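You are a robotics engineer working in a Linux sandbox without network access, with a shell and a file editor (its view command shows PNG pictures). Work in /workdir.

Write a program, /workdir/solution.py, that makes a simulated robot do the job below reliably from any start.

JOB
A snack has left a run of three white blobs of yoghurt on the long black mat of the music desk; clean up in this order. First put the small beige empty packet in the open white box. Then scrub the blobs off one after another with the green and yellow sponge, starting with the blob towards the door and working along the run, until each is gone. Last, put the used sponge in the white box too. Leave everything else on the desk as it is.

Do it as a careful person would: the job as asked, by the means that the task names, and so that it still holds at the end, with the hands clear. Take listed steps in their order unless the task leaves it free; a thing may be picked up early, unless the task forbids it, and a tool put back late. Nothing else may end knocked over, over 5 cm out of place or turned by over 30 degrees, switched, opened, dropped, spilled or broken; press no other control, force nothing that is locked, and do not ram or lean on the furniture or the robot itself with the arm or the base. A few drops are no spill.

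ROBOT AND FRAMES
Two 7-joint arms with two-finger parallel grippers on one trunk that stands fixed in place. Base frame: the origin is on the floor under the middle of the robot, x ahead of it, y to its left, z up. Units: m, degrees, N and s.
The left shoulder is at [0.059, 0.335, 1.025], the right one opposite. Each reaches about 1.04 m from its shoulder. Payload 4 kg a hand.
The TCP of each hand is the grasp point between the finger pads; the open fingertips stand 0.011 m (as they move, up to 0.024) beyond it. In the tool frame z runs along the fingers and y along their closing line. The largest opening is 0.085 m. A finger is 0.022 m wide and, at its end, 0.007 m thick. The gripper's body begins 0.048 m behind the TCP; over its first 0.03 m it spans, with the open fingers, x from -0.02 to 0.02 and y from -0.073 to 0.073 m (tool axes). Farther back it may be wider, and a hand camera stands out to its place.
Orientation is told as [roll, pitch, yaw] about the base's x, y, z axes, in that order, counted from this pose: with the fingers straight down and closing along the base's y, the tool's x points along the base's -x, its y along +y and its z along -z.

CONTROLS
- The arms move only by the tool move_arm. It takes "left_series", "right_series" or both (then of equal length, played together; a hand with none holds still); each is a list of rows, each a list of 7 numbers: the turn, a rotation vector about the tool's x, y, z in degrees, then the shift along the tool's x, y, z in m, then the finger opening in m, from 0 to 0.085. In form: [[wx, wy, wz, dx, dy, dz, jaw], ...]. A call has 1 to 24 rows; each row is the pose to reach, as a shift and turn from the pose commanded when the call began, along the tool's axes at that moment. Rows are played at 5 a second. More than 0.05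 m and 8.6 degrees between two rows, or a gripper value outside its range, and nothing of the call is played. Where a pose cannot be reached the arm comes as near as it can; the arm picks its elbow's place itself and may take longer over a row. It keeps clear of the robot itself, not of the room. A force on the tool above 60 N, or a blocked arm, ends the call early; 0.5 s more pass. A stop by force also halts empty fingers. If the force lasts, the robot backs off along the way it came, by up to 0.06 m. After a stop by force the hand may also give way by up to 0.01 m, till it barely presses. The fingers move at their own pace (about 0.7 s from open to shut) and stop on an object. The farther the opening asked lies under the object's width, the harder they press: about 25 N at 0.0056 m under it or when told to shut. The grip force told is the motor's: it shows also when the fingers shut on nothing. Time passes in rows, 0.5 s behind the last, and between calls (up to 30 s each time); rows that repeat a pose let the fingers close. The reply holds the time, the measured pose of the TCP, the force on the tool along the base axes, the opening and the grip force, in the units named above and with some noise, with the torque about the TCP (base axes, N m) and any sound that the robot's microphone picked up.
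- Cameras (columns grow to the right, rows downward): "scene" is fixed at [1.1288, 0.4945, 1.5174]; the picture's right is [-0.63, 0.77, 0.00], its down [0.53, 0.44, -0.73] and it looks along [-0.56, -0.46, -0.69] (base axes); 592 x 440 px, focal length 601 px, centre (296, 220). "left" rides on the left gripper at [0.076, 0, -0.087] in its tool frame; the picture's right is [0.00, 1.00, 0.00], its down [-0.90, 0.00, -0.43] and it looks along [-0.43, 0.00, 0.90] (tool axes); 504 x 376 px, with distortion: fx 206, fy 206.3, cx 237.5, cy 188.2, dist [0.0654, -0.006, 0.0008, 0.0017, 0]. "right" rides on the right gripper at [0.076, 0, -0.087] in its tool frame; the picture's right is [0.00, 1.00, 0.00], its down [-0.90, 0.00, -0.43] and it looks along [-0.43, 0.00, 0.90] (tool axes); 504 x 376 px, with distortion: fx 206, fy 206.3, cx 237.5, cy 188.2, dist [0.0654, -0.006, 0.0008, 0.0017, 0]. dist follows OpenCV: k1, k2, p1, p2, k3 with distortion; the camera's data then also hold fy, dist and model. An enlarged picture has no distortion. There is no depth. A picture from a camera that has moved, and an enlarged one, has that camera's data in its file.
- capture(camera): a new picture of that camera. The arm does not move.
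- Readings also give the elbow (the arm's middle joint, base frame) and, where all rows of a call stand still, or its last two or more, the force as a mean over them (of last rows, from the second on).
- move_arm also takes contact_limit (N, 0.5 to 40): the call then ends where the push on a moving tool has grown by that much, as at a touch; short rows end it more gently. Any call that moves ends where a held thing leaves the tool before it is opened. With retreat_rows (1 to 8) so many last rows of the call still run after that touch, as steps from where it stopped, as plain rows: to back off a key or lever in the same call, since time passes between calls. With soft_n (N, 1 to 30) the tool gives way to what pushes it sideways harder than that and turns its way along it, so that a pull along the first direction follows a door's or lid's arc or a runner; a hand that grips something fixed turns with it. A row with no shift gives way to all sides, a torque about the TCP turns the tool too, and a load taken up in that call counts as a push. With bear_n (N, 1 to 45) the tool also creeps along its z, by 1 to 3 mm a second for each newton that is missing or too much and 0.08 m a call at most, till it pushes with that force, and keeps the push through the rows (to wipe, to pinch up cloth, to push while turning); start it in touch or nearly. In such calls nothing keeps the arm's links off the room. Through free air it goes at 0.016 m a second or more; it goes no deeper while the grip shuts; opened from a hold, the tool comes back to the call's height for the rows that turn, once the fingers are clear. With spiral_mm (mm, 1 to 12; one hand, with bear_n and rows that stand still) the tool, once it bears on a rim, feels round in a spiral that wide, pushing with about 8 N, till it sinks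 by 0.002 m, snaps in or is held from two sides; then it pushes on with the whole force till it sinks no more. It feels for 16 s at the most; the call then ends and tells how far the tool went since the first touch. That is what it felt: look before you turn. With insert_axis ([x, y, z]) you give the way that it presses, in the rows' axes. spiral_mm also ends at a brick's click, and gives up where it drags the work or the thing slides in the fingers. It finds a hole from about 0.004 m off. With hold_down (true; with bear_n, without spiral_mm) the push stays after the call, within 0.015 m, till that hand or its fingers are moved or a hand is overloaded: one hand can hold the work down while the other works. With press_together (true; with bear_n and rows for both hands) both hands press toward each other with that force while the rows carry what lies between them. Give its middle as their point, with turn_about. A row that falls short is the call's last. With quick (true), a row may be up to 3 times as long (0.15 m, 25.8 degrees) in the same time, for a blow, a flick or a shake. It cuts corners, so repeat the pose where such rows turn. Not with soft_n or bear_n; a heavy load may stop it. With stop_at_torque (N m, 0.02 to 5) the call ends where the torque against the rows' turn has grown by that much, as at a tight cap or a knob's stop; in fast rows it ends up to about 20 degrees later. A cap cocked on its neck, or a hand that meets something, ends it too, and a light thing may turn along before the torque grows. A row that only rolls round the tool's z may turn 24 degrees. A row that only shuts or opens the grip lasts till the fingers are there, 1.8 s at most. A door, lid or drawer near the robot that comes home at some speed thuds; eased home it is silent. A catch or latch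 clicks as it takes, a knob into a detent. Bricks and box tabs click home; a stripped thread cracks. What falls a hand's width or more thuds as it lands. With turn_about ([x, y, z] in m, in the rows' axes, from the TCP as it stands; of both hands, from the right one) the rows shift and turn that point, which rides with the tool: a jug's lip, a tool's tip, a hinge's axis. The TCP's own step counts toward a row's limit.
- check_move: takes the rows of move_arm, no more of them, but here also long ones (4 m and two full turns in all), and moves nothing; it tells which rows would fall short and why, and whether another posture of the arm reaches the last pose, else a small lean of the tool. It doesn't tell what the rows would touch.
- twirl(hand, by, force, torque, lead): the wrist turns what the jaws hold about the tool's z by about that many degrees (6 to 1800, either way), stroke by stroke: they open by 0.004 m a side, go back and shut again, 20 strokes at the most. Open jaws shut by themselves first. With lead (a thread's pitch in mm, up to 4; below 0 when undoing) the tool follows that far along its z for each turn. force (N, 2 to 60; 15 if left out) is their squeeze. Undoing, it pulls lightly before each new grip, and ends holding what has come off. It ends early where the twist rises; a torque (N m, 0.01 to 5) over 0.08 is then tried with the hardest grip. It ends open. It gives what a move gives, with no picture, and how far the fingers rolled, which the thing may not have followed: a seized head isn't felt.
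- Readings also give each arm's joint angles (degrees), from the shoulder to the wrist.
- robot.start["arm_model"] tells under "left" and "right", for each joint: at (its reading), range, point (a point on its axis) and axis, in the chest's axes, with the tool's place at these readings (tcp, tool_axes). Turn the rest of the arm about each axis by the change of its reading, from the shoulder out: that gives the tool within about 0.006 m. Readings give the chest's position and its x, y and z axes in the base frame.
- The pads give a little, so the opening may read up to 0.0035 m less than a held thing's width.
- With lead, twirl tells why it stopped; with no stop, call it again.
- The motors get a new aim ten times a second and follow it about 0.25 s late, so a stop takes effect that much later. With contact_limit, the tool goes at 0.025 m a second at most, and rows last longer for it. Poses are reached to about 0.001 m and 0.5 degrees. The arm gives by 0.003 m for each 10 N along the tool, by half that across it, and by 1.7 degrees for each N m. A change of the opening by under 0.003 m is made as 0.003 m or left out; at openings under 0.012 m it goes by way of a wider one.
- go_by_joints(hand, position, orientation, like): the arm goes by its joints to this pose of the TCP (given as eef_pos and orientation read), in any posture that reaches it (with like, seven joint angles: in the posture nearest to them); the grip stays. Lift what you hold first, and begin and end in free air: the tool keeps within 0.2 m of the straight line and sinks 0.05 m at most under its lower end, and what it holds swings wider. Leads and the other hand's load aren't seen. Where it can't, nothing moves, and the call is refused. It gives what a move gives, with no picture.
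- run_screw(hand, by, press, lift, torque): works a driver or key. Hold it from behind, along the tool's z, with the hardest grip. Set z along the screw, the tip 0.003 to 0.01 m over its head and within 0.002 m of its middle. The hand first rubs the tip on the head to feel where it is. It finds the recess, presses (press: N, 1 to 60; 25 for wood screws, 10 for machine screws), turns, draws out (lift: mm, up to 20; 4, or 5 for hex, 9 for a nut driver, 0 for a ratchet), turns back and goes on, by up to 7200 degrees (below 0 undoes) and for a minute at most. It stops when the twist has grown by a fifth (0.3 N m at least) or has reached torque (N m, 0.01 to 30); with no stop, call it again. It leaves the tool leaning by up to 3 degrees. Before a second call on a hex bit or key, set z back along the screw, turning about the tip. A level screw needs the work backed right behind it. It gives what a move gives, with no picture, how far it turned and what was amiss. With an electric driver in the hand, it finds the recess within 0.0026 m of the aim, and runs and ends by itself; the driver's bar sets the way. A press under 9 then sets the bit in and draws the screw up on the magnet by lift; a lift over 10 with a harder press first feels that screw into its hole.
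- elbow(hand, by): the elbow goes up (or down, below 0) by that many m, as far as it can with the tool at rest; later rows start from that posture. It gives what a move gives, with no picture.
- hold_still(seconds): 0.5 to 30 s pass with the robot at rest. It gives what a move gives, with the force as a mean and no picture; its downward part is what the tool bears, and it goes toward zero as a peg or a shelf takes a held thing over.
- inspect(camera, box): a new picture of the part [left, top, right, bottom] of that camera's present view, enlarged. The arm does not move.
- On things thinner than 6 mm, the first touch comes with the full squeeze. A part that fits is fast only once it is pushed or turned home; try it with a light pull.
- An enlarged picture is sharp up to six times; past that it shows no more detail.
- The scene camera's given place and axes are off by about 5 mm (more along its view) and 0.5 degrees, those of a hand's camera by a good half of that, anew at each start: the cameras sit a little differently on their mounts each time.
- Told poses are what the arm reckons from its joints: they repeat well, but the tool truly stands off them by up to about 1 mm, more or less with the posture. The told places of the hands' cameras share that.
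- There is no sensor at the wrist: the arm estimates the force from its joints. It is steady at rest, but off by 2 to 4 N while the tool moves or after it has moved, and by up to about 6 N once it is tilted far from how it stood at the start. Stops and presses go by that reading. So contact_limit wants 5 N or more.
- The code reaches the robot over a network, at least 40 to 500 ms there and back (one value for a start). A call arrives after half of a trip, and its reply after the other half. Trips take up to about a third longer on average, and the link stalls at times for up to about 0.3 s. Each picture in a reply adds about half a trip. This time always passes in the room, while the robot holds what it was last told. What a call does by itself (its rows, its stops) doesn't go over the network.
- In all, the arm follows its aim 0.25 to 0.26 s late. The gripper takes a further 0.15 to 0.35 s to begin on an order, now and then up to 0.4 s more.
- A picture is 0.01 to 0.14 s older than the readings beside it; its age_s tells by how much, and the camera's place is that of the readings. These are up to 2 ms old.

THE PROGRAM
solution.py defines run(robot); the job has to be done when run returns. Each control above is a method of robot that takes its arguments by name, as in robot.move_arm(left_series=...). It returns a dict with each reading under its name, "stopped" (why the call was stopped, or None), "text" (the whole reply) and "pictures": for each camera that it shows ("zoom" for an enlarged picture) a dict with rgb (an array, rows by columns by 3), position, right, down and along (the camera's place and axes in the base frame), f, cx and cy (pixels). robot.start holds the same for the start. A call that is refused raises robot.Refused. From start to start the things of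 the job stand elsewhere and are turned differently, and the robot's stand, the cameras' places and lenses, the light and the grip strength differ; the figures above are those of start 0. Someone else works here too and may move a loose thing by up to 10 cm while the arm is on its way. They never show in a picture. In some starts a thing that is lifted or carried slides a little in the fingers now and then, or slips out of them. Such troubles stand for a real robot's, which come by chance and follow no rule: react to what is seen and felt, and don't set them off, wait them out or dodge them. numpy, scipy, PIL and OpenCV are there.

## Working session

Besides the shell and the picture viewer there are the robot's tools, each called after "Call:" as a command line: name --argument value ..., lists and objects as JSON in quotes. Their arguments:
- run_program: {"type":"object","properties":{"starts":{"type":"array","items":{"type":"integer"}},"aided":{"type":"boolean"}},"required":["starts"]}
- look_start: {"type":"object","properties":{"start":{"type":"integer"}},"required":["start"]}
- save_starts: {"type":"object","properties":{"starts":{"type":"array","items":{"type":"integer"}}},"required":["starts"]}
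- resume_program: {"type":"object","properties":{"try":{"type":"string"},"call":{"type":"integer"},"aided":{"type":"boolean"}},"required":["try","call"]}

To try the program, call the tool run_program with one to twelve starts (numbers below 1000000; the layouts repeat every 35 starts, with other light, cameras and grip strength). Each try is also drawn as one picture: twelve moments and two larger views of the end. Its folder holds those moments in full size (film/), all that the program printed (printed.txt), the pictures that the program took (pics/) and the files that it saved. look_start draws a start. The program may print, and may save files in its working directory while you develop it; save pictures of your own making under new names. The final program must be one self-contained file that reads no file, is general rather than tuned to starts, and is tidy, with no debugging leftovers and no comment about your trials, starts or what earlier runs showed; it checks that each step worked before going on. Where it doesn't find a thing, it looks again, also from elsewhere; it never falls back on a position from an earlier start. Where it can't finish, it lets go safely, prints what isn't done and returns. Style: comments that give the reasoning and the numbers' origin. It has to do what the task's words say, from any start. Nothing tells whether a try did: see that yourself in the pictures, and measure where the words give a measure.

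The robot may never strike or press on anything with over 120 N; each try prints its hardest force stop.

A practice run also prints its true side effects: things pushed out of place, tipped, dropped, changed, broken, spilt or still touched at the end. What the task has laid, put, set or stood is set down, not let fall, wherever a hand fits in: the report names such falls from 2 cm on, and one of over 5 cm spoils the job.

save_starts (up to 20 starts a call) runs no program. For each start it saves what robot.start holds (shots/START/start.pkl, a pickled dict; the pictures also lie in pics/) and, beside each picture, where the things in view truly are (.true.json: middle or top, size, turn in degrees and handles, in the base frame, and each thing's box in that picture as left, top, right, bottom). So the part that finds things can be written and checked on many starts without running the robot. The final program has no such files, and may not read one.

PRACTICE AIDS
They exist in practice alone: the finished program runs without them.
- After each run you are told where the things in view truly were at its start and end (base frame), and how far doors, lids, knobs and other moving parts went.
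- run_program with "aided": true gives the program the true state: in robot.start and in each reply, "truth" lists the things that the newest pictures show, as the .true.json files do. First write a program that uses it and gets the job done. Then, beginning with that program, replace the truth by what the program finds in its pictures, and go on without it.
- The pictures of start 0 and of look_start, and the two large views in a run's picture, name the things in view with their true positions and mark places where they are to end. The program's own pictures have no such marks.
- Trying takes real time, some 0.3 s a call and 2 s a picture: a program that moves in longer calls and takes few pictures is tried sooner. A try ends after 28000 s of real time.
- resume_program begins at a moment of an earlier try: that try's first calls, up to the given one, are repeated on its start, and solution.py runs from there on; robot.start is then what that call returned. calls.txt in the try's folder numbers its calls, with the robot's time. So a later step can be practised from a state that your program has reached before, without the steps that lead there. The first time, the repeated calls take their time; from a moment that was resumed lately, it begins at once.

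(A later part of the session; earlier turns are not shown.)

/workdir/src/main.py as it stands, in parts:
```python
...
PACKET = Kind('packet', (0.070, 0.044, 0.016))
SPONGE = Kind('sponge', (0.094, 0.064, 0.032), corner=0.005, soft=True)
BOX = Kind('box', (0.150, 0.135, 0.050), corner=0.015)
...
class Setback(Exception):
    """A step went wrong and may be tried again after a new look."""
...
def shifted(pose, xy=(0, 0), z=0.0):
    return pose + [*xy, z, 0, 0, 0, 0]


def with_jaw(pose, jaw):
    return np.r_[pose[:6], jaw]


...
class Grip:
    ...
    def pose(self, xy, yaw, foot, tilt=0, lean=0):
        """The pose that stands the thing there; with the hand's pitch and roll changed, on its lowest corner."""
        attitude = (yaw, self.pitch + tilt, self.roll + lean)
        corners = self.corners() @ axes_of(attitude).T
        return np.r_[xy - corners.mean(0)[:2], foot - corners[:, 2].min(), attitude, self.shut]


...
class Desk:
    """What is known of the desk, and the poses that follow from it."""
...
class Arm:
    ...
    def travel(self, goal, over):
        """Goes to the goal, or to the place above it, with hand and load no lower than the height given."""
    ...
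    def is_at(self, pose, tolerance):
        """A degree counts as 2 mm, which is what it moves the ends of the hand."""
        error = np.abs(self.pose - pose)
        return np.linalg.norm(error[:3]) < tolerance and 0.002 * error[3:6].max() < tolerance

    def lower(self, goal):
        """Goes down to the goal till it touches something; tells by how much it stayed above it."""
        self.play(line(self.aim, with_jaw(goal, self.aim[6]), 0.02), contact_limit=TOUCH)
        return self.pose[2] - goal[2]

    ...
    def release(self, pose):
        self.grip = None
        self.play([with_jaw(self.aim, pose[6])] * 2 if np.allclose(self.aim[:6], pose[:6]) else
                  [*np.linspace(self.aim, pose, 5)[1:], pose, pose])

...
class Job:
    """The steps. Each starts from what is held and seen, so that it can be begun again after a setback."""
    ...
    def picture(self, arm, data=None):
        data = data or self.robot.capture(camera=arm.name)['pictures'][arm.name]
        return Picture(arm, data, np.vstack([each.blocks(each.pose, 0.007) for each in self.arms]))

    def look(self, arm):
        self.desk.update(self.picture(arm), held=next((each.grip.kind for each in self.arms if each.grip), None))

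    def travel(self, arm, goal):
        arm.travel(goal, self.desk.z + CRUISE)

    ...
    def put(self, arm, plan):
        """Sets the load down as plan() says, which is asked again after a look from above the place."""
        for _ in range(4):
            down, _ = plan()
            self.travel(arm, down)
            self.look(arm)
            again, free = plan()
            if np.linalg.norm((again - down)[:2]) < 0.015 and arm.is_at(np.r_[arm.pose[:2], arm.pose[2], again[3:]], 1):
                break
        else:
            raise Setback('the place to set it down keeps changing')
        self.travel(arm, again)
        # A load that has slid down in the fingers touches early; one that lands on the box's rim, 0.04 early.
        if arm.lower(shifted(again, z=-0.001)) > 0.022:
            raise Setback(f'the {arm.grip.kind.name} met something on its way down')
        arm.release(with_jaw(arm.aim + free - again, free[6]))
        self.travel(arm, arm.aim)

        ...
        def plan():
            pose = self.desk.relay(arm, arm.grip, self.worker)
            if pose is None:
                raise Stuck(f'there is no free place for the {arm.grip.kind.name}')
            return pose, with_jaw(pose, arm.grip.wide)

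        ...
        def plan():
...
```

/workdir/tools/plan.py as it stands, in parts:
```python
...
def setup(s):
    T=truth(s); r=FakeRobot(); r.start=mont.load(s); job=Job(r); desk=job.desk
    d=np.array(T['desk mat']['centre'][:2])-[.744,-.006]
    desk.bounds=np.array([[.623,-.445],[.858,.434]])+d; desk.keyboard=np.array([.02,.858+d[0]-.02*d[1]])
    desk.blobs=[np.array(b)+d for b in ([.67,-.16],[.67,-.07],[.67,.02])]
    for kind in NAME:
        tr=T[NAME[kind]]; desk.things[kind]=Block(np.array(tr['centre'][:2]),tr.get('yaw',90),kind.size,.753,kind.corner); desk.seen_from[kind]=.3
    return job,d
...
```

```bash
cd /workdir && sed -i "s/d=np.array(T\['desk mat'\]\['centre'\]\[:2\])-\[.744,-.006\]$/d=np.array(T['sponge']['centre'][:2])-[.765,.01]/" tools/plan.py && timeout 570 python3 tools/plan.py "range(35)"
```

```text
0 [0. 0.] 0.4s r:p y-167 p20 r0 w44 | -> [0.68 0.12] y-200 | l:p y160 p15 r0 w44 | box y232 dp0 dr10 off30 | l:s y90 p35 r0 w64 | s160/0/14 | s160/0/14 | s160/0/14 | box y232 dp-10 dr0 off33
1 [0. 0.] 0.2s l:p y105 p35 r0 w44 | box y188 dp-5 dr10 off30 | l:s y90 p35 r0 w64 | s160/0/14 | s160/0/14 | s160/0/14 | box y188 dp-10 dr0 off33
2 [ 0.05 -0.05] 0.5s r:p y-109 p15 r0 w44 | -> [ 0.8  -0.15] y-213 | l:p y147 p35 r0 w44 | box y129 dp-5 dr10 off30 | l:s y90 p35 r-11 w64 | s150/0/14 | s160/0/14 | s160/0/14 | box y129 dp-5 dr0 off33
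3 [-0.05  0.05] 0.4s r:p y-127 p35 r0 w44 | -> [ 0.71 -0.07] y-212 | l:p y148 p15 r0 w44 | box y126 dp0 dr10 off30 | l:s y90 p30 r0 w64 | s160/0/14 | s160/0/14 | s160/0/14 | box y126 dp-10 dr0 off33
4 [0.05 0.  ] 0.4s r:p y-180 p15 r0 w70 | -> [0.73 0.1 ] y-130 | l:p y140 p15 r0 w44 | box y168 dp0 dr10 off30 | l:s y90 p30 r-11 w64 | s160/0/14 | s160/0/14 | s160/0/14 | box y168 dp0 dr0 off33
5 [0.05 0.05] 0.5s r:p y-172 p15 r0 w44 | -> [ 0.73 -0.21] y-219 | l:p y141 p30 r0 w44 | box y232 dp-5 dr10 off30 | l:s y90 p30 r-8 w64 | s160/0/14 | s160/0/14 | s160/0/14 | box y232 dp-5 dr0 off33
6 [0. 0.] 0.5s r:p y-137 p15 r0 w44 | -> [0.68 0.12] y-180 | l:p y180 p15 r0 w44 | box y257 dp0 dr10 off30 | l:s y90 p35 r0 w64 | s160/0/14 | s160/0/14 | s160/0/14 | box y257 dp-10 dr0 off33
7 [0.   0.05] 0.4s r:p y-180 p15 r0 w70 | -> [0.68 0.17] y-125 | l:p y145 p15 r0 w44 | box y174 dp0 dr10 off30 | l:s y90 p30 r0 w64 | s160/0/14 | s160/0/14 | s160/0/14 | box y174 dp-10 dr0 off33
8 [ 0.05 -0.05] 0.4s r:p y-195 p15 r0 w70 | -> [0.73 0.07] y-112 | l:p y158 p15 r0 w44 | box y224 dp0 dr10 off30 | l:s y90 p35 r-11 w64 | s150/0/14 | s160/0/14 | s160/0/14 | box y224 dp-5 dr0 off33
9 [-0.05  0.05] 0.2s l:p y183 p20 r0 w44 | box y119 dp0 dr10 off30 | l:s y90 p30 r0 w64 | s160/0/14 | s160/0/14 | s160/0/14 | box y119 dp-10 dr0 off33
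10 [0.05 0.  ] 0.4s r:p y-165 p15 r0 w44 | -> [0.73 0.1 ] y-160 | l:p y200 p15 r0 w44 | box y101 dp0 dr-10 off30 | l:s y90 p30 r-11 w64 | s160/0/14 | s160/0/14 | s160/0/14 | box y101 dp-15 dr0 off27
11 [0. 0.] 0.5s r:p y-156 p25 r0 w44 | -> [0.69 0.1 ] y-161 | l:p y199 p20 r0 w44 | box y90 dp0 dr10 off30 | l:s y90 p35 r0 w64 | s160/0/14 | s160/0/14 | s160/0/14 | box y90 dp-10 dr-5 off33
12 [0. 0.] 0.2s l:p y129 p35 r0 w44 | box y245 dp-5 dr10 off30 | l:s y90 p35 r0 w64 | s160/0/14 | s160/0/14 | s160/0/14 | box y245 dp-10 dr0 off33
13 [0.05 0.  ] 0.4s r:p y-171 p15 r0 w44 | -> [0.73 0.1 ] y-160 | l:p y200 p15 r0 w44 | box y125 dp0 dr10 off30 | l:s y90 p30 r-11 w64 | s160/0/14 | s160/0/14 | s160/0/14 | box y125 dp0 dr0 off33
14 [0.05 0.  ] 0.4s r:p y-191 p30 r0 w70 | -> [0.73 0.12] y-108 | l:p y162 p15 r0 w44 | box y159 dp0 dr10 off30 | l:s y90 p30 r-11 w64 | s160/0/14 | s160/0/14 | s160/0/14 | box y159 dp0 dr0 off33
15 [0. 0.] 0.4s r:p y-173 p15 r0 w44 | -> [0.68 0.1 ] y-181 | l:p y179 p15 r0 w44 | box y143 dp0 dr10 off30 | l:s y90 p35 r0 w64 | s160/0/14 | s160/0/14 | s160/0/14 | box y143 dp-10 dr0 off33
16 [0.   0.05] 0.3s l:p y180 p35 r0 w44 | box y254 dp-5 dr10 off30 | l:s y90 p30 r0 w64 | s160/0/14 | s160/0/14 | s160/0/14 | box y254 dp-10 dr0 off33
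17 [0. 0.] 0.4s r:p y-156 p15 r0 w44 | -> [0.68 0.12] y-180 | l:p y180 p15 r0 w44 | box y95 dp0 dr10 off30 | l:s y90 p35 r0 w64 | s160/0/14 | s160/0/14 | s160/0/14 | box y95 dp-10 dr-5 off33
18 [0. 0.] 0.6s r:p y-173 p15 r0 w44 | -> [ 0.75 -0.1 ] y-212 | l:p y148 p20 r0 w44 | box y85 dp0 dr10 off30 | l:s y90 p35 r0 w64 | s160/0/14 | s160/0/14 | s160/0/14 | box y85 dp-10 dr-5 off33
19 [0.   0.05] 0.4s r:p y-114 p15 r0 w44 | -> [0.68 0.17] y-155 | l:p y205 p15 r0 w44 | box y235 dp0 dr10 off30 | l:s y90 p30 r0 w64 | s160/0/14 | s160/0/14 | s160/0/14 | box y235 dp-10 dr0 off33
20 [0.   0.05] 0.3s l:p y177 p35 r0 w44 | box y180 dp-5 dr10 off30 | l:s y90 p30 r0 w64 | s160/0/14 | s160/0/14 | s160/0/14 | box y180 dp-5 dr10 off27 STACK
21 [0. 0.] 0.5s r:p y-164 p20 r0 w44 | -> [0.68 0.1 ] y-161 | l:p y199 p20 r0 w44 | box y119 dp0 dr10 off30 | l:s y90 p35 r0 w64 | s160/0/14 | s160/0/14 | s160/0/14 | box y119 dp-10 dr0 off33
22 [0. 0.] 0.4s r:p y-108 p15 r0 w44 | -> [0.69 0.1 ] y-181 | l:p y179 p15 r0 w44 | box y135 dp0 dr10 off30 | l:s y90 p35 r0 w64 | s160/0/14 | s160/0/14 | s160/0/14 | box y135 dp-10 dr0 off33
23 [ 0.05 -0.05] 0.4s r:p y-184 p20 r0 w44 | -> [0.74 0.05] y-163 | l:p y197 p20 r0 w44 | box y143 dp0 dr10 off30 | l:s y90 p35 r-11 w64 | s150/0/14 | s160/0/14 | s160/0/14 | box y143 dp-5 dr0 off33
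24 [ 0.05 -0.05] 0.4s r:p y-154 p15 r0 w44 | -> [0.73 0.07] y-182 | l:p y178 p15 r0 w44 | box y145 dp0 dr10 off30 | l:s y90 p35 r-11 w64 | s150/0/14 | s160/0/14 | s160/0/14 | box y145 dp-5 dr0 off33
25 [-0.05  0.05] 0.4s r:p y-129 p35 r0 w44 | -> [0.63 0.17] y-197 | l:p y163 p15 r0 w44 | box y198 dp0 dr10 off30 | l:s y90 p30 r0 w64 | s160/0/14 | s160/0/14 | s160/0/14 | box y198 dp-10 dr0 off33
26 [0. 0.] 0.4s r:p y-172 p20 r0 w70 | -> [0.68 0.1 ] y-111 | l:p y159 p0 r0 w44 | box y181 dp0 dr10 off30 | l:s y90 p35 r0 w64 | s160/0/14 | s160/0/14 | s160/0/14 | box y181 dp-10 dr0 off33
27 [ 0.05 -0.05] 0.6s r:p y-195 p25 r0 w70 | -> [ 0.8  -0.15] y-123 | l:p y147 p35 r0 w44 | box y116 dp-5 dr10 off30 | l:s y90 p35 r-11 w64 | s150/0/14 | s160/0/14 | s160/0/14 | box y116 dp-5 dr0 off33
28 [0.05 0.  ] 0.4s r:p y-127 p20 r0 w44 | -> [0.73 0.12] y-178 | l:p y182 p15 r0 w44 | box y195 dp0 dr10 off30 | l:s y90 p30 r-11 w64 | s160/0/14 | s160/0/14 | s160/0/14 | box y195 dp0 dr0 off33
29 [0. 0.] 0.4s r:p y-129 p15 r0 w44 | -> [0.68 0.12] y-180 | l:p y180 p15 r0 w44 | box y93 dp0 dr10 off30 | l:s y90 p35 r0 w64 | s160/0/14 | s160/0/14 | s160/0/14 | box y93 dp-10 dr0 off33
30 [0.   0.05] 0.2s l:p y136 p20 r0 w44 | box y99 dp0 dr10 off30 | l:s y90 p30 r0 w64 | s160/0/14 | s160/0/14 | s160/0/14 | box y99 dp-10 dr0 off33
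31 [0. 0.] 0.6s r:p y-184 p30 r0 w70 | -> [0.69 0.1 ] y-91 | l:p y179 p10 r0 w44 | box y184 dp0 dr10 off30 | l:s y90 p35 r0 w64 | s160/0/14 | s160/0/14 | s160/0/14 | box y184 dp-10 dr0 off33
32 [0. 0.] 0.5s r:p y-91 p15 r0 w44 | -> [0.68 0.12] y-180 | l:p y180 p15 r0 w44 | box y162 dp0 dr10 off30 | l:s y90 p35 r0 w64 | s160/0/14 | s160/0/14 | s160/0/14 | box y162 dp-5 dr-10 off33
33 [0. 0.] 0.4s r:p y-133 p15 r0 w44 | -> [0.68 0.12] y-179 | l:p y181 p15 r0 w44 | box y96 dp0 dr10 off30 | l:s y90 p35 r0 w64 | s160/0/14 | s160/0/14 | s160/0/14 | box y96 dp-10 dr0 off33
34 [0.   0.05] 0.2s l:p y189 p30 r0 w44 | box y222 dp-5 dr10 off30 | l:s y90 p30 r0 w64 | s160/0/14 | s160/0/14 | s160/0/14 | box y222 dp-10 dr0 off33
```

```bash
cd /workdir && python3 - <<'E'
s=open('src/main.py').read()
def rep(a,b,n=1):
    global s
    assert s.count(a)==n,(s.count(a),a)
    s=s.replace(a,b)
rep('''        for _ in range(4):
            down, _ = plan()
            self.travel(arm, down)
            self.look(arm)
            again, free = plan()
            if np.linalg.norm((again - down)[:2]) < 0.015 and arm.is_at(np.r_[arm.pose[:2], arm.pose[2], again[3:]], 1):
                break
        else:
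            raise Setback('the place to set it down keeps changing')
        self.travel(arm, again)
        # A load that has slid down in the fingers touches early; one that lands on the box's rim, 0.04 early.
        if arm.lower(shifted(again, z=-0.001)) > 0.022:
            raise Setback(f'the {arm.grip.kind.name} met something on its way down')
        arm.release(with_jaw(arm.aim + free - again, free[6]))
''','''        down, free = plan()
        for _ in range(3):
            self.travel(arm, down)
            self.look(arm)
            down, free = plan()
            if np.linalg.norm((down - arm.aim)[:2]) < 0.015:
                break
        self.travel(arm, down)
        # A load that has slid down in the fingers touches early; one that lands on the box's rim, 0.04 early.
        if arm.lower(shifted(down, z=-0.001)) > 0.022:
            raise Setback(f'the {arm.grip.kind.name} met something on its way down')
        arm.release(with_jaw(arm.aim + free - down, free[6]))
''')
open('src/main.py','w').write(s)
E
cat > src/dev.py <<'E'


# ---- development logging (not part of the final program)
import time as _time, traceback as _tb, pickle as _pk, sys as _sys
_log = open('log.txt', 'w', buffering=1)
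_st = {'n': 0, 'truth': None, 't': 0, 'k': 0}
_N = {PACKET: 'empty packet', SPONGE: 'sponge', BOX: 'storage box'}
def _L(*a): print(*a, file=_log)
def _f(a, n=3): return '[' + ' '.join(f'{x:.{n}f}' for x in a) + ']'
def _who():
    return '>'.join(f.name for f in _tb.extract_stack()[:-2] if f.name in
                    'survey find_door locate look_down park pick put lay_down stow watch rub scrub leave travel lower close release swing'.split())
class _Proxy:
    def __init__(s, r): s._r = r; s.start = r.start; s.Refused = r.Refused; s.keep(r.start)
    def keep(s, rep):
        if rep.get('truth'):
            t = rep['truth']; t = t['things'] if isinstance(t, dict) else t
            _st['truth'] = {x['name']: x for x in t}
    def __getattr__(s, name):
        def call(**kw):
            _st['n'] += 1
            try: rep = getattr(s._r, name)(**kw)
            except s.Refused as e:
                _L(_st['n'], name, 'REFUSED', e, _who()); raise
            s.keep(rep)
            if 'left_eef_pos' in rep:
                hands = [h for h in ('left', 'right') if f'{h}_series' in kw or kw.get('hand') == h] or []
                _st['t'] = rep['time_s']
                txt = ' '.join(f"{h[0]}{len(kw.get(h+'_series', []))} {_f(rep[h+'_eef_pos'],4)} ypr{_f(rep[h+'_orientation'][::-1],0)} w{rep[h+'_width']*1000:.1f} g{rep[h+'_grip_force']:.1f} F{_f(rep[h+'_wrist_force'],1)} q7 {rep[h+'_joint angles'][6]:.0f}" for h in hands)
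                extra = {k: v for k, v in rep.items() if k in ('sound', 'sounds', 'heard') and v}
                _L(_st['n'], f"t{rep['time_s']:.1f}", name if name != 'move_arm' else '', _who(), txt, 'STOP ' + str(rep['stopped']) if rep['stopped'] else '', extra or '')
                _st.setdefault('texts', open('texts.txt', 'w', buffering=1)).write(f"--{_st['n']}\n{rep['text']}\n") if 'texts' not in _st else _st['texts'].write(f"--{_st['n']}\n{rep['text']}\n")
            return rep
        return call
def _show(v):
    im = np.zeros(v.seen.shape + (3,), np.uint8); im[v.seen] = 90; im[v.bare] = 20
    im[v.white] = 255; im[v.beige] = (230, 170, 120); im[v.spongy] = (0, 200, 0); im[v.red] = (255, 0, 0); im[~v.seen] = (0, 0, 120)
    return im
_upd = Desk.update
def _update(self, picture, held=None):
    before = dict(self.things); _upd(self, picture, held); out = []
    for kind in _N:
        b = self.things.get(kind); tr = (_st['truth'] or {}).get(_N[kind])
        if b is before.get(kind): continue
        if b is None: out.append(f'{kind.name} LOST'); continue
        e = f" err{_f((b.xy - tr['centre'][:2]) * 1000, 0)}" + (f"{(b.yaw - tr['yaw'] + 90) % 180 - 90:.0f}" if 'yaw' in tr else '') if tr else ''
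        out.append(f"{kind.name} {_f(b.xy)} y{b.yaw:.0f} h{b.size[2]*1000:.0f}{' GUESS' if self.seen_from[kind] > 9 else ''}{e}")
    _st['k'] += 1
    _L(f"{_st['n']}   look{_st['k']}", picture.arm.name[0], '; '.join(out))
    _pk.dump((picture.arm.name, picture.arm.mount, picture.told, picture.lens, picture.rgb, picture.filled, picture.hiding, self.bounds, self.z), open(f"look{_st['k']}.pkl", 'wb'))
Desk.update = _update
_res = Desk.residue
def _residue(self, picture, blob, spared):
    left = _res(self, picture, blob, spared)
    _L(f"{_st['n']}   residue", len(left), _f((left.mean(0) - blob) * 1000, 0) if len(left) else '')
    return left
Desk.residue = _residue
_sur = Job.survey
def _survey(self):
    _sur(self); d = self.desk
    _L('   survey', d.z, _f(d.bounds.ravel()), [_f(b) for b in d.blobs], self.worker.name, [_f(a.mount * 1000, 1) for a in self.arms])
Job.survey = _survey
_print = print
def print(*a, **k):
    _print(*a, **k)
    if 'file' not in k: _print('!!', *a, file=_log)
_run = run
def run(robot):
    t = _time.process_time()
    try: _run(_Proxy(robot))
    except Exception: _L(_tb.format_exc()); raise
    _print(f"calls {_st['n']} time {_st['t']:.0f} cpu {_time.process_time() - t:.0f}")
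E
cat > mk.sh <<'E'
#!/bin/sh
cd /workdir && python3 -m py_compile src/main.py && if [ "$1" = final ]; then cp src/main.py solution.py; else cat src/main.py src/dev.py > solution.py; fi
E
chmod +x mk.sh && ./mk.sh
```

```text
(no output)
```

Call:
run_program --starts '[0,2,9]' --aided true

```text
start 0: the program ran to its end; ended at 194 s after 109 calls; force stops 0; side effects: none; picture: runs/010_start0/film.png
truly, at the start (base frame, m): empty packet middle [0.783, -0.176, 0.761], turned 13.0 degrees; storage box middle [0.719, 0.316, 0.778], turned 142.0 degrees; sponge middle [0.765, 0.01, 0.769]; cooler power button middle [0.363, 0.439, 0.76], slid to -0.0 (shut 0.0, open 0.001); cooler speed button middle [0.331, 0.468, 0.76], slid to -0.0 (shut 0.0, open 0.001); desk mat middle [0.744, -0.006, 0.751], turned -90.0 degrees; cooler cool button middle [0.3, 0.498, 0.76], slid to -0.0 (shut 0.0, open 0.001)
truly, at the end (base frame, m): empty packet middle [0.747, 0.295, 0.765], turned 52.0 degrees; storage box middle [0.719, 0.316, 0.778], turned 142.0 degrees; sponge middle [0.698, 0.343, 0.773]; cooler power button middle [0.363, 0.439, 0.76], slid to -0.0 (shut 0.0, open 0.001); cooler speed button middle [0.331, 0.468, 0.76], slid to -0.0 (shut 0.0, open 0.001); tablet middle [0.749, 0.588, 0.818], turned -54.0 degrees; phone middle [0.741, -0.494, 0.755], turned -91.0 degrees; tablet wake button middle [0.814, 0.493, 0.821], slid to -0.0 (shut 0.0, open 0.001); tablet stand middle [0.752, 0.59, 0.8], turned -54.0 degrees; guitar pick middle [0.838, -0.435, 0.753], turned -60.0 degrees; black laptop lid middle [0.806, -0.663, 0.771], turned to -0.0 degrees (shut 0.0, open 104.0); wooden block middle [0.882, 0.528, 0.772], turned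 -68.0 degrees; pitch wheel middle [0.909, 0.43, 0.791], turned to 0.0 degrees (shut 0.0, open 35.0); modulation wheel middle [0.908, 0.39, 0.791], turned to 0.0 degrees (shut -35.0, open 35.0); highest a piano key middle [0.911, -0.433, 0.794], turned to -0.0 degrees (shut 0.0, open 3.0); highest g piano key middle [0.912, -0.408, 0.794], turned to -0.0 degrees (shut 0.0, open 3.0)
truly, parts that move: cooler power button slides from 0 (shut) to 1 (open) mm: -0 at the start, -0 to -0 on the way, -0 at the end; cooler speed button slides from 0 (shut) to 1 (open) mm: -0 at the start, -0 to -0 on the way, -0 at the end; cooler cool button slides from 0 (shut) to 1 (open) mm: -0 at the start, -0 to -0 on the way, -0 at the end; high f piano key turns from 0 (shut) to 3 (open) degrees: -0 at the start, -0 to -0 on the way, -0 at the end; high g piano key turns from 0 (shut) to 3 (open) degrees: -0 at the start, -0 to -0 on the way, -0 at the end; high e piano key turns from 0 (shut) to 3 (open) degrees: -0 at the start, -0 to -0 on the way, -0 at the end; high a piano key turns from 0 (shut) to 3 (open) degrees: -0 at the start, -0 to -0 on the way, -0 at the end; high d piano key turns from 0 (shut) to 3 (open) degrees: -0 at the start, -0 to -0 on the way, -0 at the end
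Trying again: the packet moved while the hand came down.
Trying again: the scrubbed place is not in view.
The desk is clean.
calls 109 time 194 cpu 5

start 2: the program ran to its end; ended at 216 s after 109 calls; force stops 0; side effects: none; picture: runs/010_start2/film.png
truly, at the start (base frame, m): empty packet middle [0.708, -0.316, 0.761], turned 71.0 degrees; storage box middle [0.746, 0.135, 0.778], turned -141.0 degrees; sponge middle [0.815, -0.04, 0.769]
truly, at the end (base frame, m): empty packet middle [0.71, 0.107, 0.765], turned -51.0 degrees; storage box middle [0.746, 0.135, 0.778], turned -141.0 degrees; sponge middle [0.765, 0.144, 0.773]; cooler power button middle [0.413, 0.389, 0.76], slid to -0.0 (shut 0.0, open 0.001); cooler speed button middle [0.381, 0.418, 0.76], slid to -0.0 (shut 0.0, open 0.001); cooler cool button middle [0.35, 0.448, 0.76], slid to -0.0 (shut 0.0, open 0.001); cooler swing button middle [0.319, 0.477, 0.76], slid to -0.0 (shut 0.0, open 0.001); tablet middle [0.799, 0.538, 0.818], turned -54.0 degrees; phone middle [0.791, -0.544, 0.755], turned -92.0 degrees; tablet stand middle [0.802, 0.54, 0.8], turned -54.0 degrees
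truly, parts that move: high d piano key turns from 0 (shut) to 3 (open) degrees: -0 at the start, -0 to -0 on the way, -0 at the end; high e piano key turns from 0 (shut) to 3 (open) degrees: -0 at the start, -0 to -0 on the way, -0 at the end; high c piano key turns from 0 (shut) to 3 (open) degrees: -0 at the start, -0 to -0 on the way, -0 at the end; high f piano key turns from 0 (shut) to 3 (open) degrees: -0 at the start, -0 to -0 on the way, -0 at the end; medium b piano key turns from 0 (shut) to 3 (open) degrees: -0 at the start, -0 to -0 on the way, -0 at the end; cooler power button slides from 0 (shut) to 1 (open) mm: -0 at the start, -0 to -0 on the way, -0 at the end; cooler speed button slides from 0 (shut) to 1 (open) mm: -0 at the start, -0 to -0 on the way, -0 at the end; cooler cool button slides from 0 (shut) to 1 (open) mm: -0 at the start, -0 to -0 on the way, -0 at the end
Trying again: the packet moved while the hand came down.
Trying again: the scrubbed place is not in view.
The desk is clean.
calls 109 time 216 cpu 5

start 9: the program ran to its end; ended at 188 s after 108 calls; force stops 0; side effects: none; picture: runs/010_start9/film.png
truly, at the start (base frame, m): empty packet middle [0.616, -0.213, 0.761], turned 3.0 degrees; storage box middle [0.651, 0.354, 0.778], turned 29.0 degrees; sponge middle [0.715, 0.06, 0.769]; desk mat middle [0.694, 0.044, 0.751], turned -90.0 degrees
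truly, at the end (base frame, m): empty packet middle [0.621, 0.333, 0.765], turned -59.0 degrees; storage box middle [0.651, 0.354, 0.778], turned 29.0 degrees; sponge middle [0.652, 0.392, 0.796]; phone middle [0.691, -0.444, 0.755], turned -92.0 degrees; cooler power button middle [0.313, 0.489, 0.76], slid to -0.0 (shut 0.0, open 0.001); tablet middle [0.699, 0.638, 0.818], turned -54.0 degrees; cooler speed button middle [0.281, 0.518, 0.76], slid to -0.0 (shut 0.0, open 0.001); guitar pick middle [0.788, -0.385, 0.753], turned -60.0 degrees; tablet stand middle [0.702, 0.64, 0.8], turned -54.0 degrees; black laptop lid middle [0.756, -0.613, 0.771], turned to -0.0 degrees (shut 0.0, open 104.0); cooler cool button middle [0.25, 0.548, 0.76], slid to -0.0 (shut 0.0, open 0.001); black laptop middle [0.756, -0.611, 0.759], turned 2.0 degrees; highest b piano key middle [0.861, -0.408, 0.794], turned to -0.0 degrees (shut 0.0, open 3.0); highest a piano key middle [0.861, -0.383, 0.794], turned to -0.0 degrees (shut 0.0, open 3.0); highest g piano key middle [0.862, -0.358, 0.794], turned to -0.0 degrees (shut 0.0, open 3.0); last c piano key middle [0.869, -0.429, 0.794], turned to -0.0 degrees (shut 0.0, open 3.0)
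truly, parts that move: high a piano key turns from 0 (shut) to 3 (open) degrees: -0 at the start, -0 to -0 on the way, -0 at the end; high b piano key turns from 0 (shut) to 3 (open) degrees: -0 at the start, -0 to -0 on the way, -0 at the end; high g piano key turns from 0 (shut) to 3 (open) degrees: -0 at the start, -0 to -0 on the way, -0 at the end; highest c piano key turns from 0 (shut) to 3 (open) degrees: -0 at the start, -0 to -0 on the way, -0 at the end; high f piano key turns from 0 (shut) to 3 (open) degrees: -0 at the start, -0 to -0 on the way, -0 at the end; highest d piano key turns from 0 (shut) to 3 (open) degrees: -0 at the start, -0 to -0 on the way, -0 at the end; high e piano key turns from 0 (shut) to 3 (open) degrees: -0 at the start, -0 to -0 on the way, -0 at the end; highest e piano key turns from 0 (shut) to 3 (open) degrees: -0 at the start, -0 to -0 on the way, -0 at the end
Giving up: the box is nowhere to be seen on the mat.
Not done: put the sponge in the box.
calls 108 time 188 cpu 5
```

View /workdir/runs/010_start9/film.png

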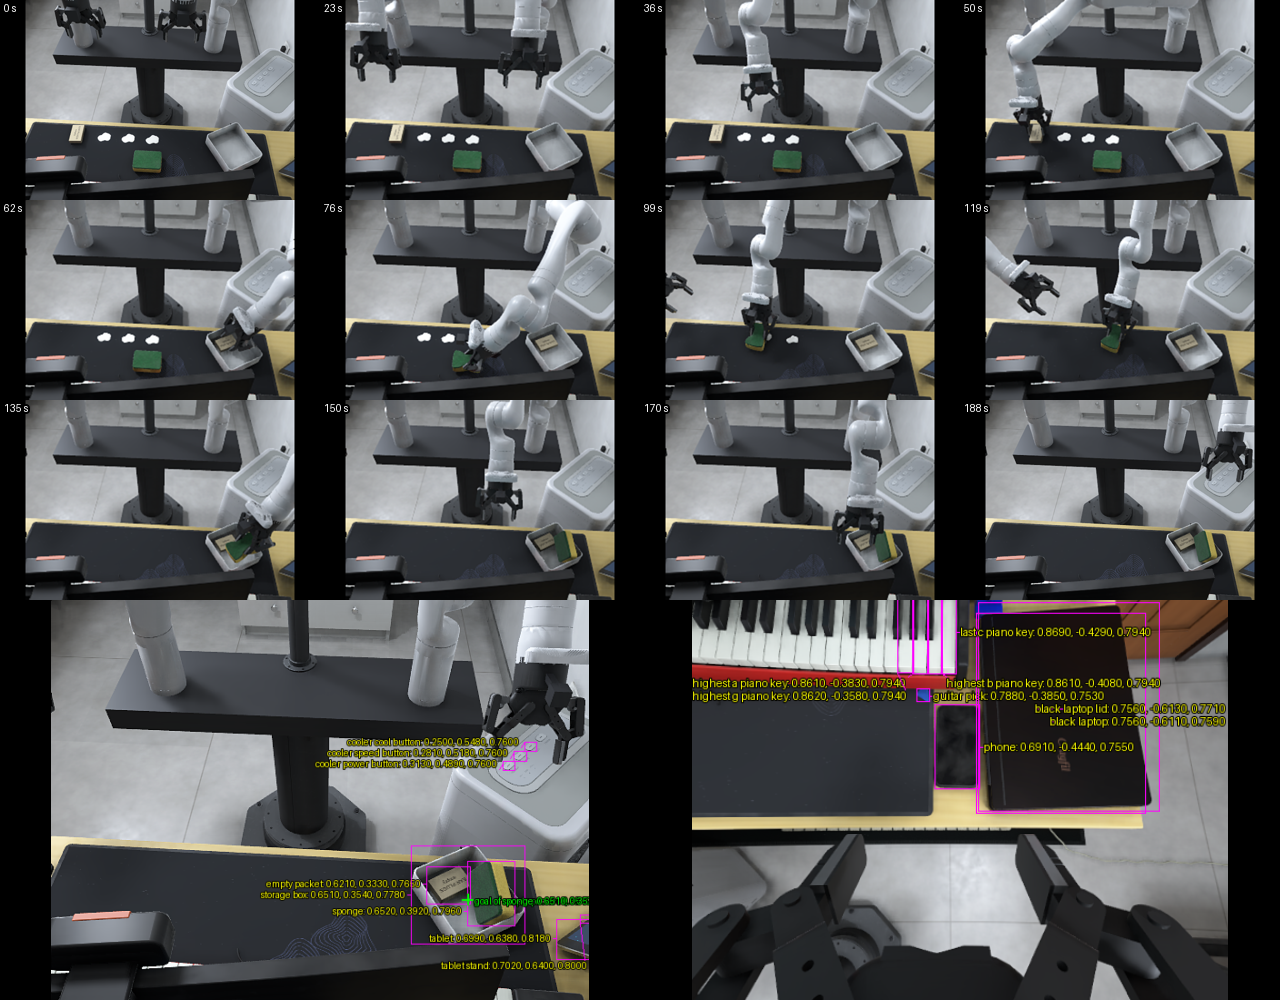

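```bash
cd /workdir; cut -c1-200 runs/010_start9/log.txt
```

```text
1 t2.0  survey>find_door>travel>travel r7 [0.5002 -0.3006 1.1504] ypr[-0 -45 0] w85.3 g0.1 F[-1.4 0.2 -1.5] q7 176  
3 t13.3 go_by_joints survey>swing r0 [0.5800 -0.2197 1.0201] ypr[180 35 -0] w85.3 g0.1 F[-0.8 -0.4 -0.9] q7 -32  
4 t22.5 go_by_joints survey>swing l0 [0.5804 0.2199 1.0201] ypr[-180 35 -0] w85.3 g0.0 F[-1.5 0.0 -2.3] q7 -25  
5 t23.3  survey>travel>travel l1 [0.5794 0.2200 1.0200] ypr[-180 35 -0] w85.3 g0.0 F[-1.3 0.5 -1.8] q7 -26  
7 t24.2  survey>travel>travel r1 [0.5799 -0.2198 1.0200] ypr[-179 35 0] w85.3 g0.1 F[-1.4 -0.6 -1.2] q7 -32  
9 t26.6  survey>park>travel>travel l6 [0.5200 0.4195 1.0026] ypr[180 35 -0] w85.3 g0.1 F[-0.1 -0.4 -1.8] q7 39  
10 t29.5  survey>travel>travel r11 [0.5995 -0.0745 0.8724] ypr[-110 30 -0] w85.3 g0.1 F[-1.8 0.2 -0.8] q7 47  
12 t32.4  survey>park>travel>travel r11 [0.5205 -0.4211 1.0039] ypr[-180 35 0] w85.3 g0.0 F[0.5 -0.2 -1.1] q7 26  
13 t36.0  survey>travel>travel l14 [0.5650 -0.0316 0.8728] ypr[-170 30 -0] w85.3 g0.1 F[-0.7 0.1 -1.9] q7 -54  
15 t39.4  survey>travel>travel l13 [0.6098 0.0321 0.8736] ypr[100 30 -0] w85.3 g0.1 F[-0.7 -0.1 -0.7] q7 51  
16   look1 l sponge [0.713 0.061] y90 h32 err[-2 1]; box [0.650 0.352] y29 h50 err[-1 -2]-0
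16   look2 r packet [0.615 -0.213] y3 h16 err[-1 0]-0
16   look3 r sponge [0.712 0.058] y90 h32 err[-3 -2]
16   look4 l packet [0.614 -0.213] y3 h16 err[-2 -0]0; sponge [0.712 0.057] y90 h32 err[-3 -3]
16   look5 l packet [0.614 -0.214] y3 h16 err[-2 -1]0
   survey 0.753 [0.573 -0.394 0.805 0.482] ['[0.619 -0.111]', '[0.619 -0.021]', '[0.620 0.069]'] left ['[-0.5 -0.8 0.5 -1.0 1.7 1.5]', '[1.0 -0.1 -2.3 2.8 1.1 1.5]']
17 t43.8  stow>pick>travel>travel l13 [0.6074 -0.2150 0.8439] ypr[-177 20 0] w64.4 g0.0 F[0.0 0.8 -1.5] q7 -55  
18   look6 l packet [0.615 -0.212] y3 h16 err[-1 1]-0
19 t44.7  stow>pick>travel>travel l1 [0.6092 -0.2128 0.8440] ypr[-177 20 0] w64.4 g0.1 F[-0.8 -0.6 -1.7] q7 -54  
20 t47.8  stow>pick>lower l4 [0.6091 -0.2130 0.7814] ypr[-177 20 0] w64.4 g0.0 F[-1.2 0.4 -0.7] q7 -56  
21   look7 l packet [0.615 -0.212] y3 h16 err[-1 1]0
22 t50.0  stow>pick>close l2 [0.6091 -0.2129 0.7816] ypr[-177 20 0] w43.2 g18.0 F[-1.5 0.5 -0.8] q7 -56  
23 t51.8  stow>pick>travel>travel l6 [0.6096 -0.2129 0.8521] ypr[-177 20 0] w43.2 g17.8 F[-1.5 0.3 -1.1] q7 -54  
24 t55.8  stow>put>travel>travel l16 [0.6235 0.3443 0.8544] ypr[118 20 10] w43.2 g17.6 F[-0.7 -0.6 -0.7] q7 65  
25   look8 l 
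26 t56.9  stow>put>travel>travel l1 [0.6243 0.3444 0.8543] ypr[119 20 10] w43.2 g18.0 F[1.0 -0.2 0.8] q7 65  
27 t60.2  stow>put>lower l4 [0.6248 0.3441 0.7882] ypr[119 20 10] w43.2 g17.6 F[-2.7 -1.0 2.8] q7 66  
28 t62.0  stow>put>release l2 [0.6249 0.3441 0.7883] ypr[119 20 10] w49.3 g0.1 F[-1.0 -1.2 -2.0] q7 66  
29 t63.7  stow>put>travel>travel l6 [0.6248 0.3445 0.8509] ypr[119 20 10] w49.3 g0.1 F[-0.2 0.3 -1.0] q7 65  
30 t66.5  stow>look_down>travel>travel l11 [0.6136 0.3518 0.9131] ypr[-180 28 0] w85.3 g0.0 F[-0.6 0.4 -0.9] q7 3  
31   look9 l packet [0.624 0.337] y115 h16 err[-1 0]-1; box [0.650 0.354] y28 h50 err[-1 -0]-1
32 t70.0  scrub>pick>travel>travel l13 [0.7122 0.0626 0.8385] ypr[89 30 -0] w85.3 g0.1 F[-0.7 1.1 -0.3] q7 72  
33   look10 l sponge [0.714 0.059] y90 h32 err[-1 -1]
34 t70.9  scrub>pick>travel>travel l1 [0.7141 0.0640 0.8387] ypr[90 30 -0] w85.3 g0.1 F[-0.5 -1.2 -0.9] q7 72  
35 t73.6  scrub>pick>lower l3 [0.7149 0.0643 0.7844] ypr[90 30 -0] w85.3 g0.1 F[-1.0 -0.7 0.1] q7 74  
36   look11 l sponge [0.715 0.060] y90 h32 err[-0 -0]
37 t75.5  scrub>pick>close l2 [0.7157 0.0652 0.7883] ypr[90 30 -0] w40.7 g7.2 F[-1.3 1.5 4.4] q7 73  
38 t77.3  scrub>pick>travel>travel l6 [0.7144 0.0645 0.8552] ypr[89 30 -0] w41.0 g5.5 F[-0.2 0.7 -0.9] q7 72  
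39   look12 l 
40 t80.6  scrub>watch>travel>travel r13 [0.5331 -0.3464 0.8432] ypr[-110 55 0] w85.3 g0.1 F[-2.6 0.7 -2.2] q7 90  
42 t84.1  scrub>rub>travel>travel l10 [0.6132 -0.1084 0.8544] ypr[160 30 0] w41.0 g5.3 F[-0.9 0.2 -1.9] q7 -28  
43 t89.5  scrub>rub l24 [0.6112 -0.0991 0.7868] ypr[160 31 0] w41.8 g6.9 F[2.8 -1.7 1.7] q7 -28  
44 t92.0  scrub>rub>travel>travel l6 [0.6137 -0.1090 0.8554] ypr[160 30 0] w41.0 g5.2 F[-1.1 0.1 -1.6] q7 -29  
45   residue 3 [4 61]
46 t93.2  scrub>rub>travel>travel l2 [0.6164 -0.0637 0.8555] ypr[170 30 0] w41.0 g4.9 F[-1.9 -1.2 -2.2] q7 -37  
47 t98.6  scrub>rub l24 [0.6143 -0.0540 0.7869] ypr[170 31 1] w41.8 g6.7 F[1.4 -3.3 3.0] q7 -38  
48 t100.4  scrub>rub>travel>travel l6 [0.6165 -0.0637 0.8552] ypr[170 30 0] w41.0 g5.4 F[-1.2 0.6 -1.2] q7 -36  
49   residue 0 
50   look13 l 
51 t101.8  scrub>watch>travel>travel r3 [0.5332 -0.2565 0.8428] ypr[-110 55 -0] w85.3 g0.0 F[-2.9 0.3 -0.6] q7 84  
53 t103.2  scrub>rub>travel>travel l2 [0.6138 -0.0184 0.8550] ypr[160 30 0] w41.0 g5.9 F[-0.4 -0.3 -1.4] q7 -22  
54 t108.5  scrub>rub l24 [0.6117 -0.0093 0.7869] ypr[160 31 0] w41.8 g6.4 F[2.7 -2.7 3.6] q7 -22  
55 t110.3  scrub>rub>travel>travel l6 [0.6140 -0.0183 0.8540] ypr[160 30 -0] w41.0 g5.7 F[-0.8 0.2 -1.9] q7 -21  
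56   residue 0 
57   look14 l 
58 t111.8  scrub>watch>travel>travel r3 [0.5337 -0.1669 0.8422] ypr[-110 55 -0] w85.3 g0.1 F[-2.2 1.0 -0.7] q7 79  
60 t113.8  scrub>rub>travel>travel l3 [0.6145 0.0705 0.8550] ypr[160 30 0] w41.0 g6.4 F[-1.6 0.1 -0.6] q7 -13  
61 t119.2  scrub>rub l24 [0.6122 0.0795 0.7862] ypr[160 31 0] w40.7 g7.2 F[2.1 -3.2 4.7] q7 -12  
62 t121.0  scrub>rub>travel>travel l6 [0.6148 0.0710 0.8539] ypr[160 30 0] w40.3 g5.6 F[-0.2 -1.1 -1.6] q7 -12  
63   residue 8 [-18 -20]
64 t121.8  scrub>rub>travel>travel l1 [0.6027 0.0510 0.8540] ypr[160 30 0] w40.3 g6.0 F[-0.4 0.7 -1.2] q7 -14  
65 t127.2  scrub>rub l24 [0.6001 0.0591 0.7859] ypr[160 31 0] w40.7 g7.0 F[2.6 -4.0 2.6] q7 -13  
66 t129.5  scrub>rub>travel>travel l6 [0.6028 0.0507 0.8545] ypr[160 30 -0] w40.3 g6.1 F[-1.2 -0.4 -1.3] q7 -13  
67   residue 0 
68 t132.8  stow>park>travel>travel r13 [0.5202 -0.4206 1.0039] ypr[-180 35 0] w85.3 g0.2 F[-0.4 -1.6 -1.2] q7 27  
69 t135.4  stow>put>travel>travel l10 [0.6785 0.3717 0.8628] ypr[118 21 0] w40.3 g5.7 F[-0.1 -0.3 -0.4] q7 61  
70   look15 l 
71 t136.3  stow>put>travel>travel l1 [0.6777 0.3712 0.8625] ypr[118 20 -0] w40.3 g4.9 F[-1.2 0.5 -0.4] q7 60  
72 t139.6  stow>put>lower l4 [0.6784 0.3722 0.7961] ypr[118 20 -0] w40.7 g6.8 F[-1.2 0.7 1.9] q7 61  
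73 t141.4  stow>put>release l6 [0.6658 0.3644 0.7944] ypr[118 20 -0] w68.8 g0.0 F[-0.4 -0.2 -0.5] q7 60  
74 t142.9  stow>put>travel>travel l5 [0.6658 0.3641 0.8419] ypr[118 20 -0] w68.8 g0.2 F[-1.1 0.5 0.1] q7 60  
75 t145.7  stow>look_down>travel>travel l10 [0.6137 0.3529 0.9123] ypr[-180 28 0] w85.0 g0.1 F[0.0 0.2 -0.7] q7 -4  
76   look16 l packet [0.620 0.333] y121 h16 err[-1 -0]-0; sponge [0.656 0.408] y5 h32 GUESS err[3 18]; box LOST
77 t147.0  stow>locate>look_down>travel>travel l1 [0.6232 0.3812 0.9124] ypr[180 28 0] w85.0 g0.0 F[-1.3 -0.6 -1.7] q7 1  
78   look17 l packet [0.619 0.332] y120 h16 err[-2 -1]-1; sponge [0.652 0.403] y6 h64 err[0 11]
79 t148.7  stow>locate>look_down>travel>travel l4 [0.6225 0.2689 0.9127] ypr[-180 28 0] w85.0 g0.1 F[-2.5 -0.8 -1.3] q7 -17  
80   look18 l packet [0.619 0.336] y120 h16 err[-2 3]-1
81 t150.4  stow>locate>look_down>travel>travel l4 [0.6230 0.1568 0.9131] ypr[-180 28 -0] w85.0 g0.1 F[-0.7 1.3 -1.2] q7 -34  
82   look19 l packet [0.620 0.336] y121 h16 GUESS err[-1 3]0; sponge [0.653 0.415] y0 h32 err[1 23]
83 t153.1  stow>locate>look_down>travel>travel l4 [0.6224 0.0445 0.9131] ypr[-180 28 0] w85.0 g0.0 F[-1.3 0.1 -1.0] q7 -45  
84   look20 l 
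85 t156.3  stow>locate>look_down>park>travel>travel l12 [0.5202 0.4195 1.0022] ypr[180 35 0] w85.0 g0.1 F[-0.5 0.1 -2.0] q7 35  
86 t160.0  stow>locate>look_down>travel>travel r11 [0.6230 -0.0701 0.9129] ypr[-180 28 0] w85.3 g0.1 F[-0.8 0.1 0.3] q7 -47  
87   look21 r 
88 t162.2  stow>locate>look_down>travel>travel r4 [0.6228 -0.1813 0.9120] ypr[-180 28 0] w85.3 g0.0 F[-0.2 -1.1 -1.0] q7 -36  
89   look22 r 
90 t163.9  stow>locate>look_down>travel>travel r4 [0.6227 -0.2943 0.9134] ypr[-180 28 0] w85.3 g0.0 F[0.0 -1.0 -1.1] q7 -19  
91   look23 r 
92 t166.2  stow>locate>look_down>park>travel>travel r6 [0.5203 -0.4195 1.0035] ypr[-180 35 0] w85.3 g0.0 F[-0.6 0.4 -1.7] q7 26  
93 t168.1  stow>locate>look_down>travel>travel l6 [0.7051 0.3818 0.9126] ypr[180 28 -0] w85.0 g0.0 F[0.9 -0.8 -0.8] q7 8  
94   look24 l packet [0.617 0.330] y126 h16 err[-4 -3]5; sponge LOST
95 t170.0  stow>locate>look_down>travel>travel l4 [0.7048 0.2693 0.9130] ypr[180 28 -0] w85.0 g0.1 F[-0.2 -0.5 -0.8] q7 -6  
96   look25 l packet [0.618 0.336] y120 h16 err[-3 3]-1
97 t171.8  stow>locate>look_down>travel>travel l4 [0.7049 0.1563 0.9135] ypr[180 28 0] w85.0 g0.0 F[-2.3 0.0 -0.5] q7 -20  
98   look26 l 
99 t173.6  stow>locate>look_down>travel>travel l4 [0.7050 0.0440 0.9134] ypr[180 28 -0] w85.0 g0.1 F[-0.8 0.5 -2.0] q7 -31  
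100   look27 l 
101 t177.7  stow>locate>look_down>park>travel>travel l13 [0.5197 0.4195 1.0017] ypr[-180 35 0] w85.0 g0.0 F[-0.7 0.6 -1.2] q7 39  
102 t181.6  stow>locate>look_down>travel>travel r12 [0.7045 -0.0700 0.9127] ypr[-180 28 0] w85.3 g0.1 F[0.6 -0.4 -0.6] q7 -44  
103   look28 r 
104 t183.9  stow>locate>look_down>travel>travel r4 [0.7053 -0.1812 0.9120] ypr[-180 28 0] w85.3 g0.2 F[-0.3 -1.0 -1.3] q7 -34  
105   look29 r 
106 t185.5  stow>locate>look_down>travel>travel r4 [0.7055 -0.2944 0.9125] ypr[-180 28 0] w85.3 g0.1 F[-0.8 -0.6 -0.5] q7 -22  
107   look30 r 
!! Giving up: the box is nowhere to be seen on the mat.
108 t187.8  leave>park>travel>travel r7 [0.5199 -0.4201 1.0033] ypr[-180 35 0] w85.3 g0.0 F[-0.1 -0.6 -1.6] q7 19  
!! Not done: put the sponge in the box.
```

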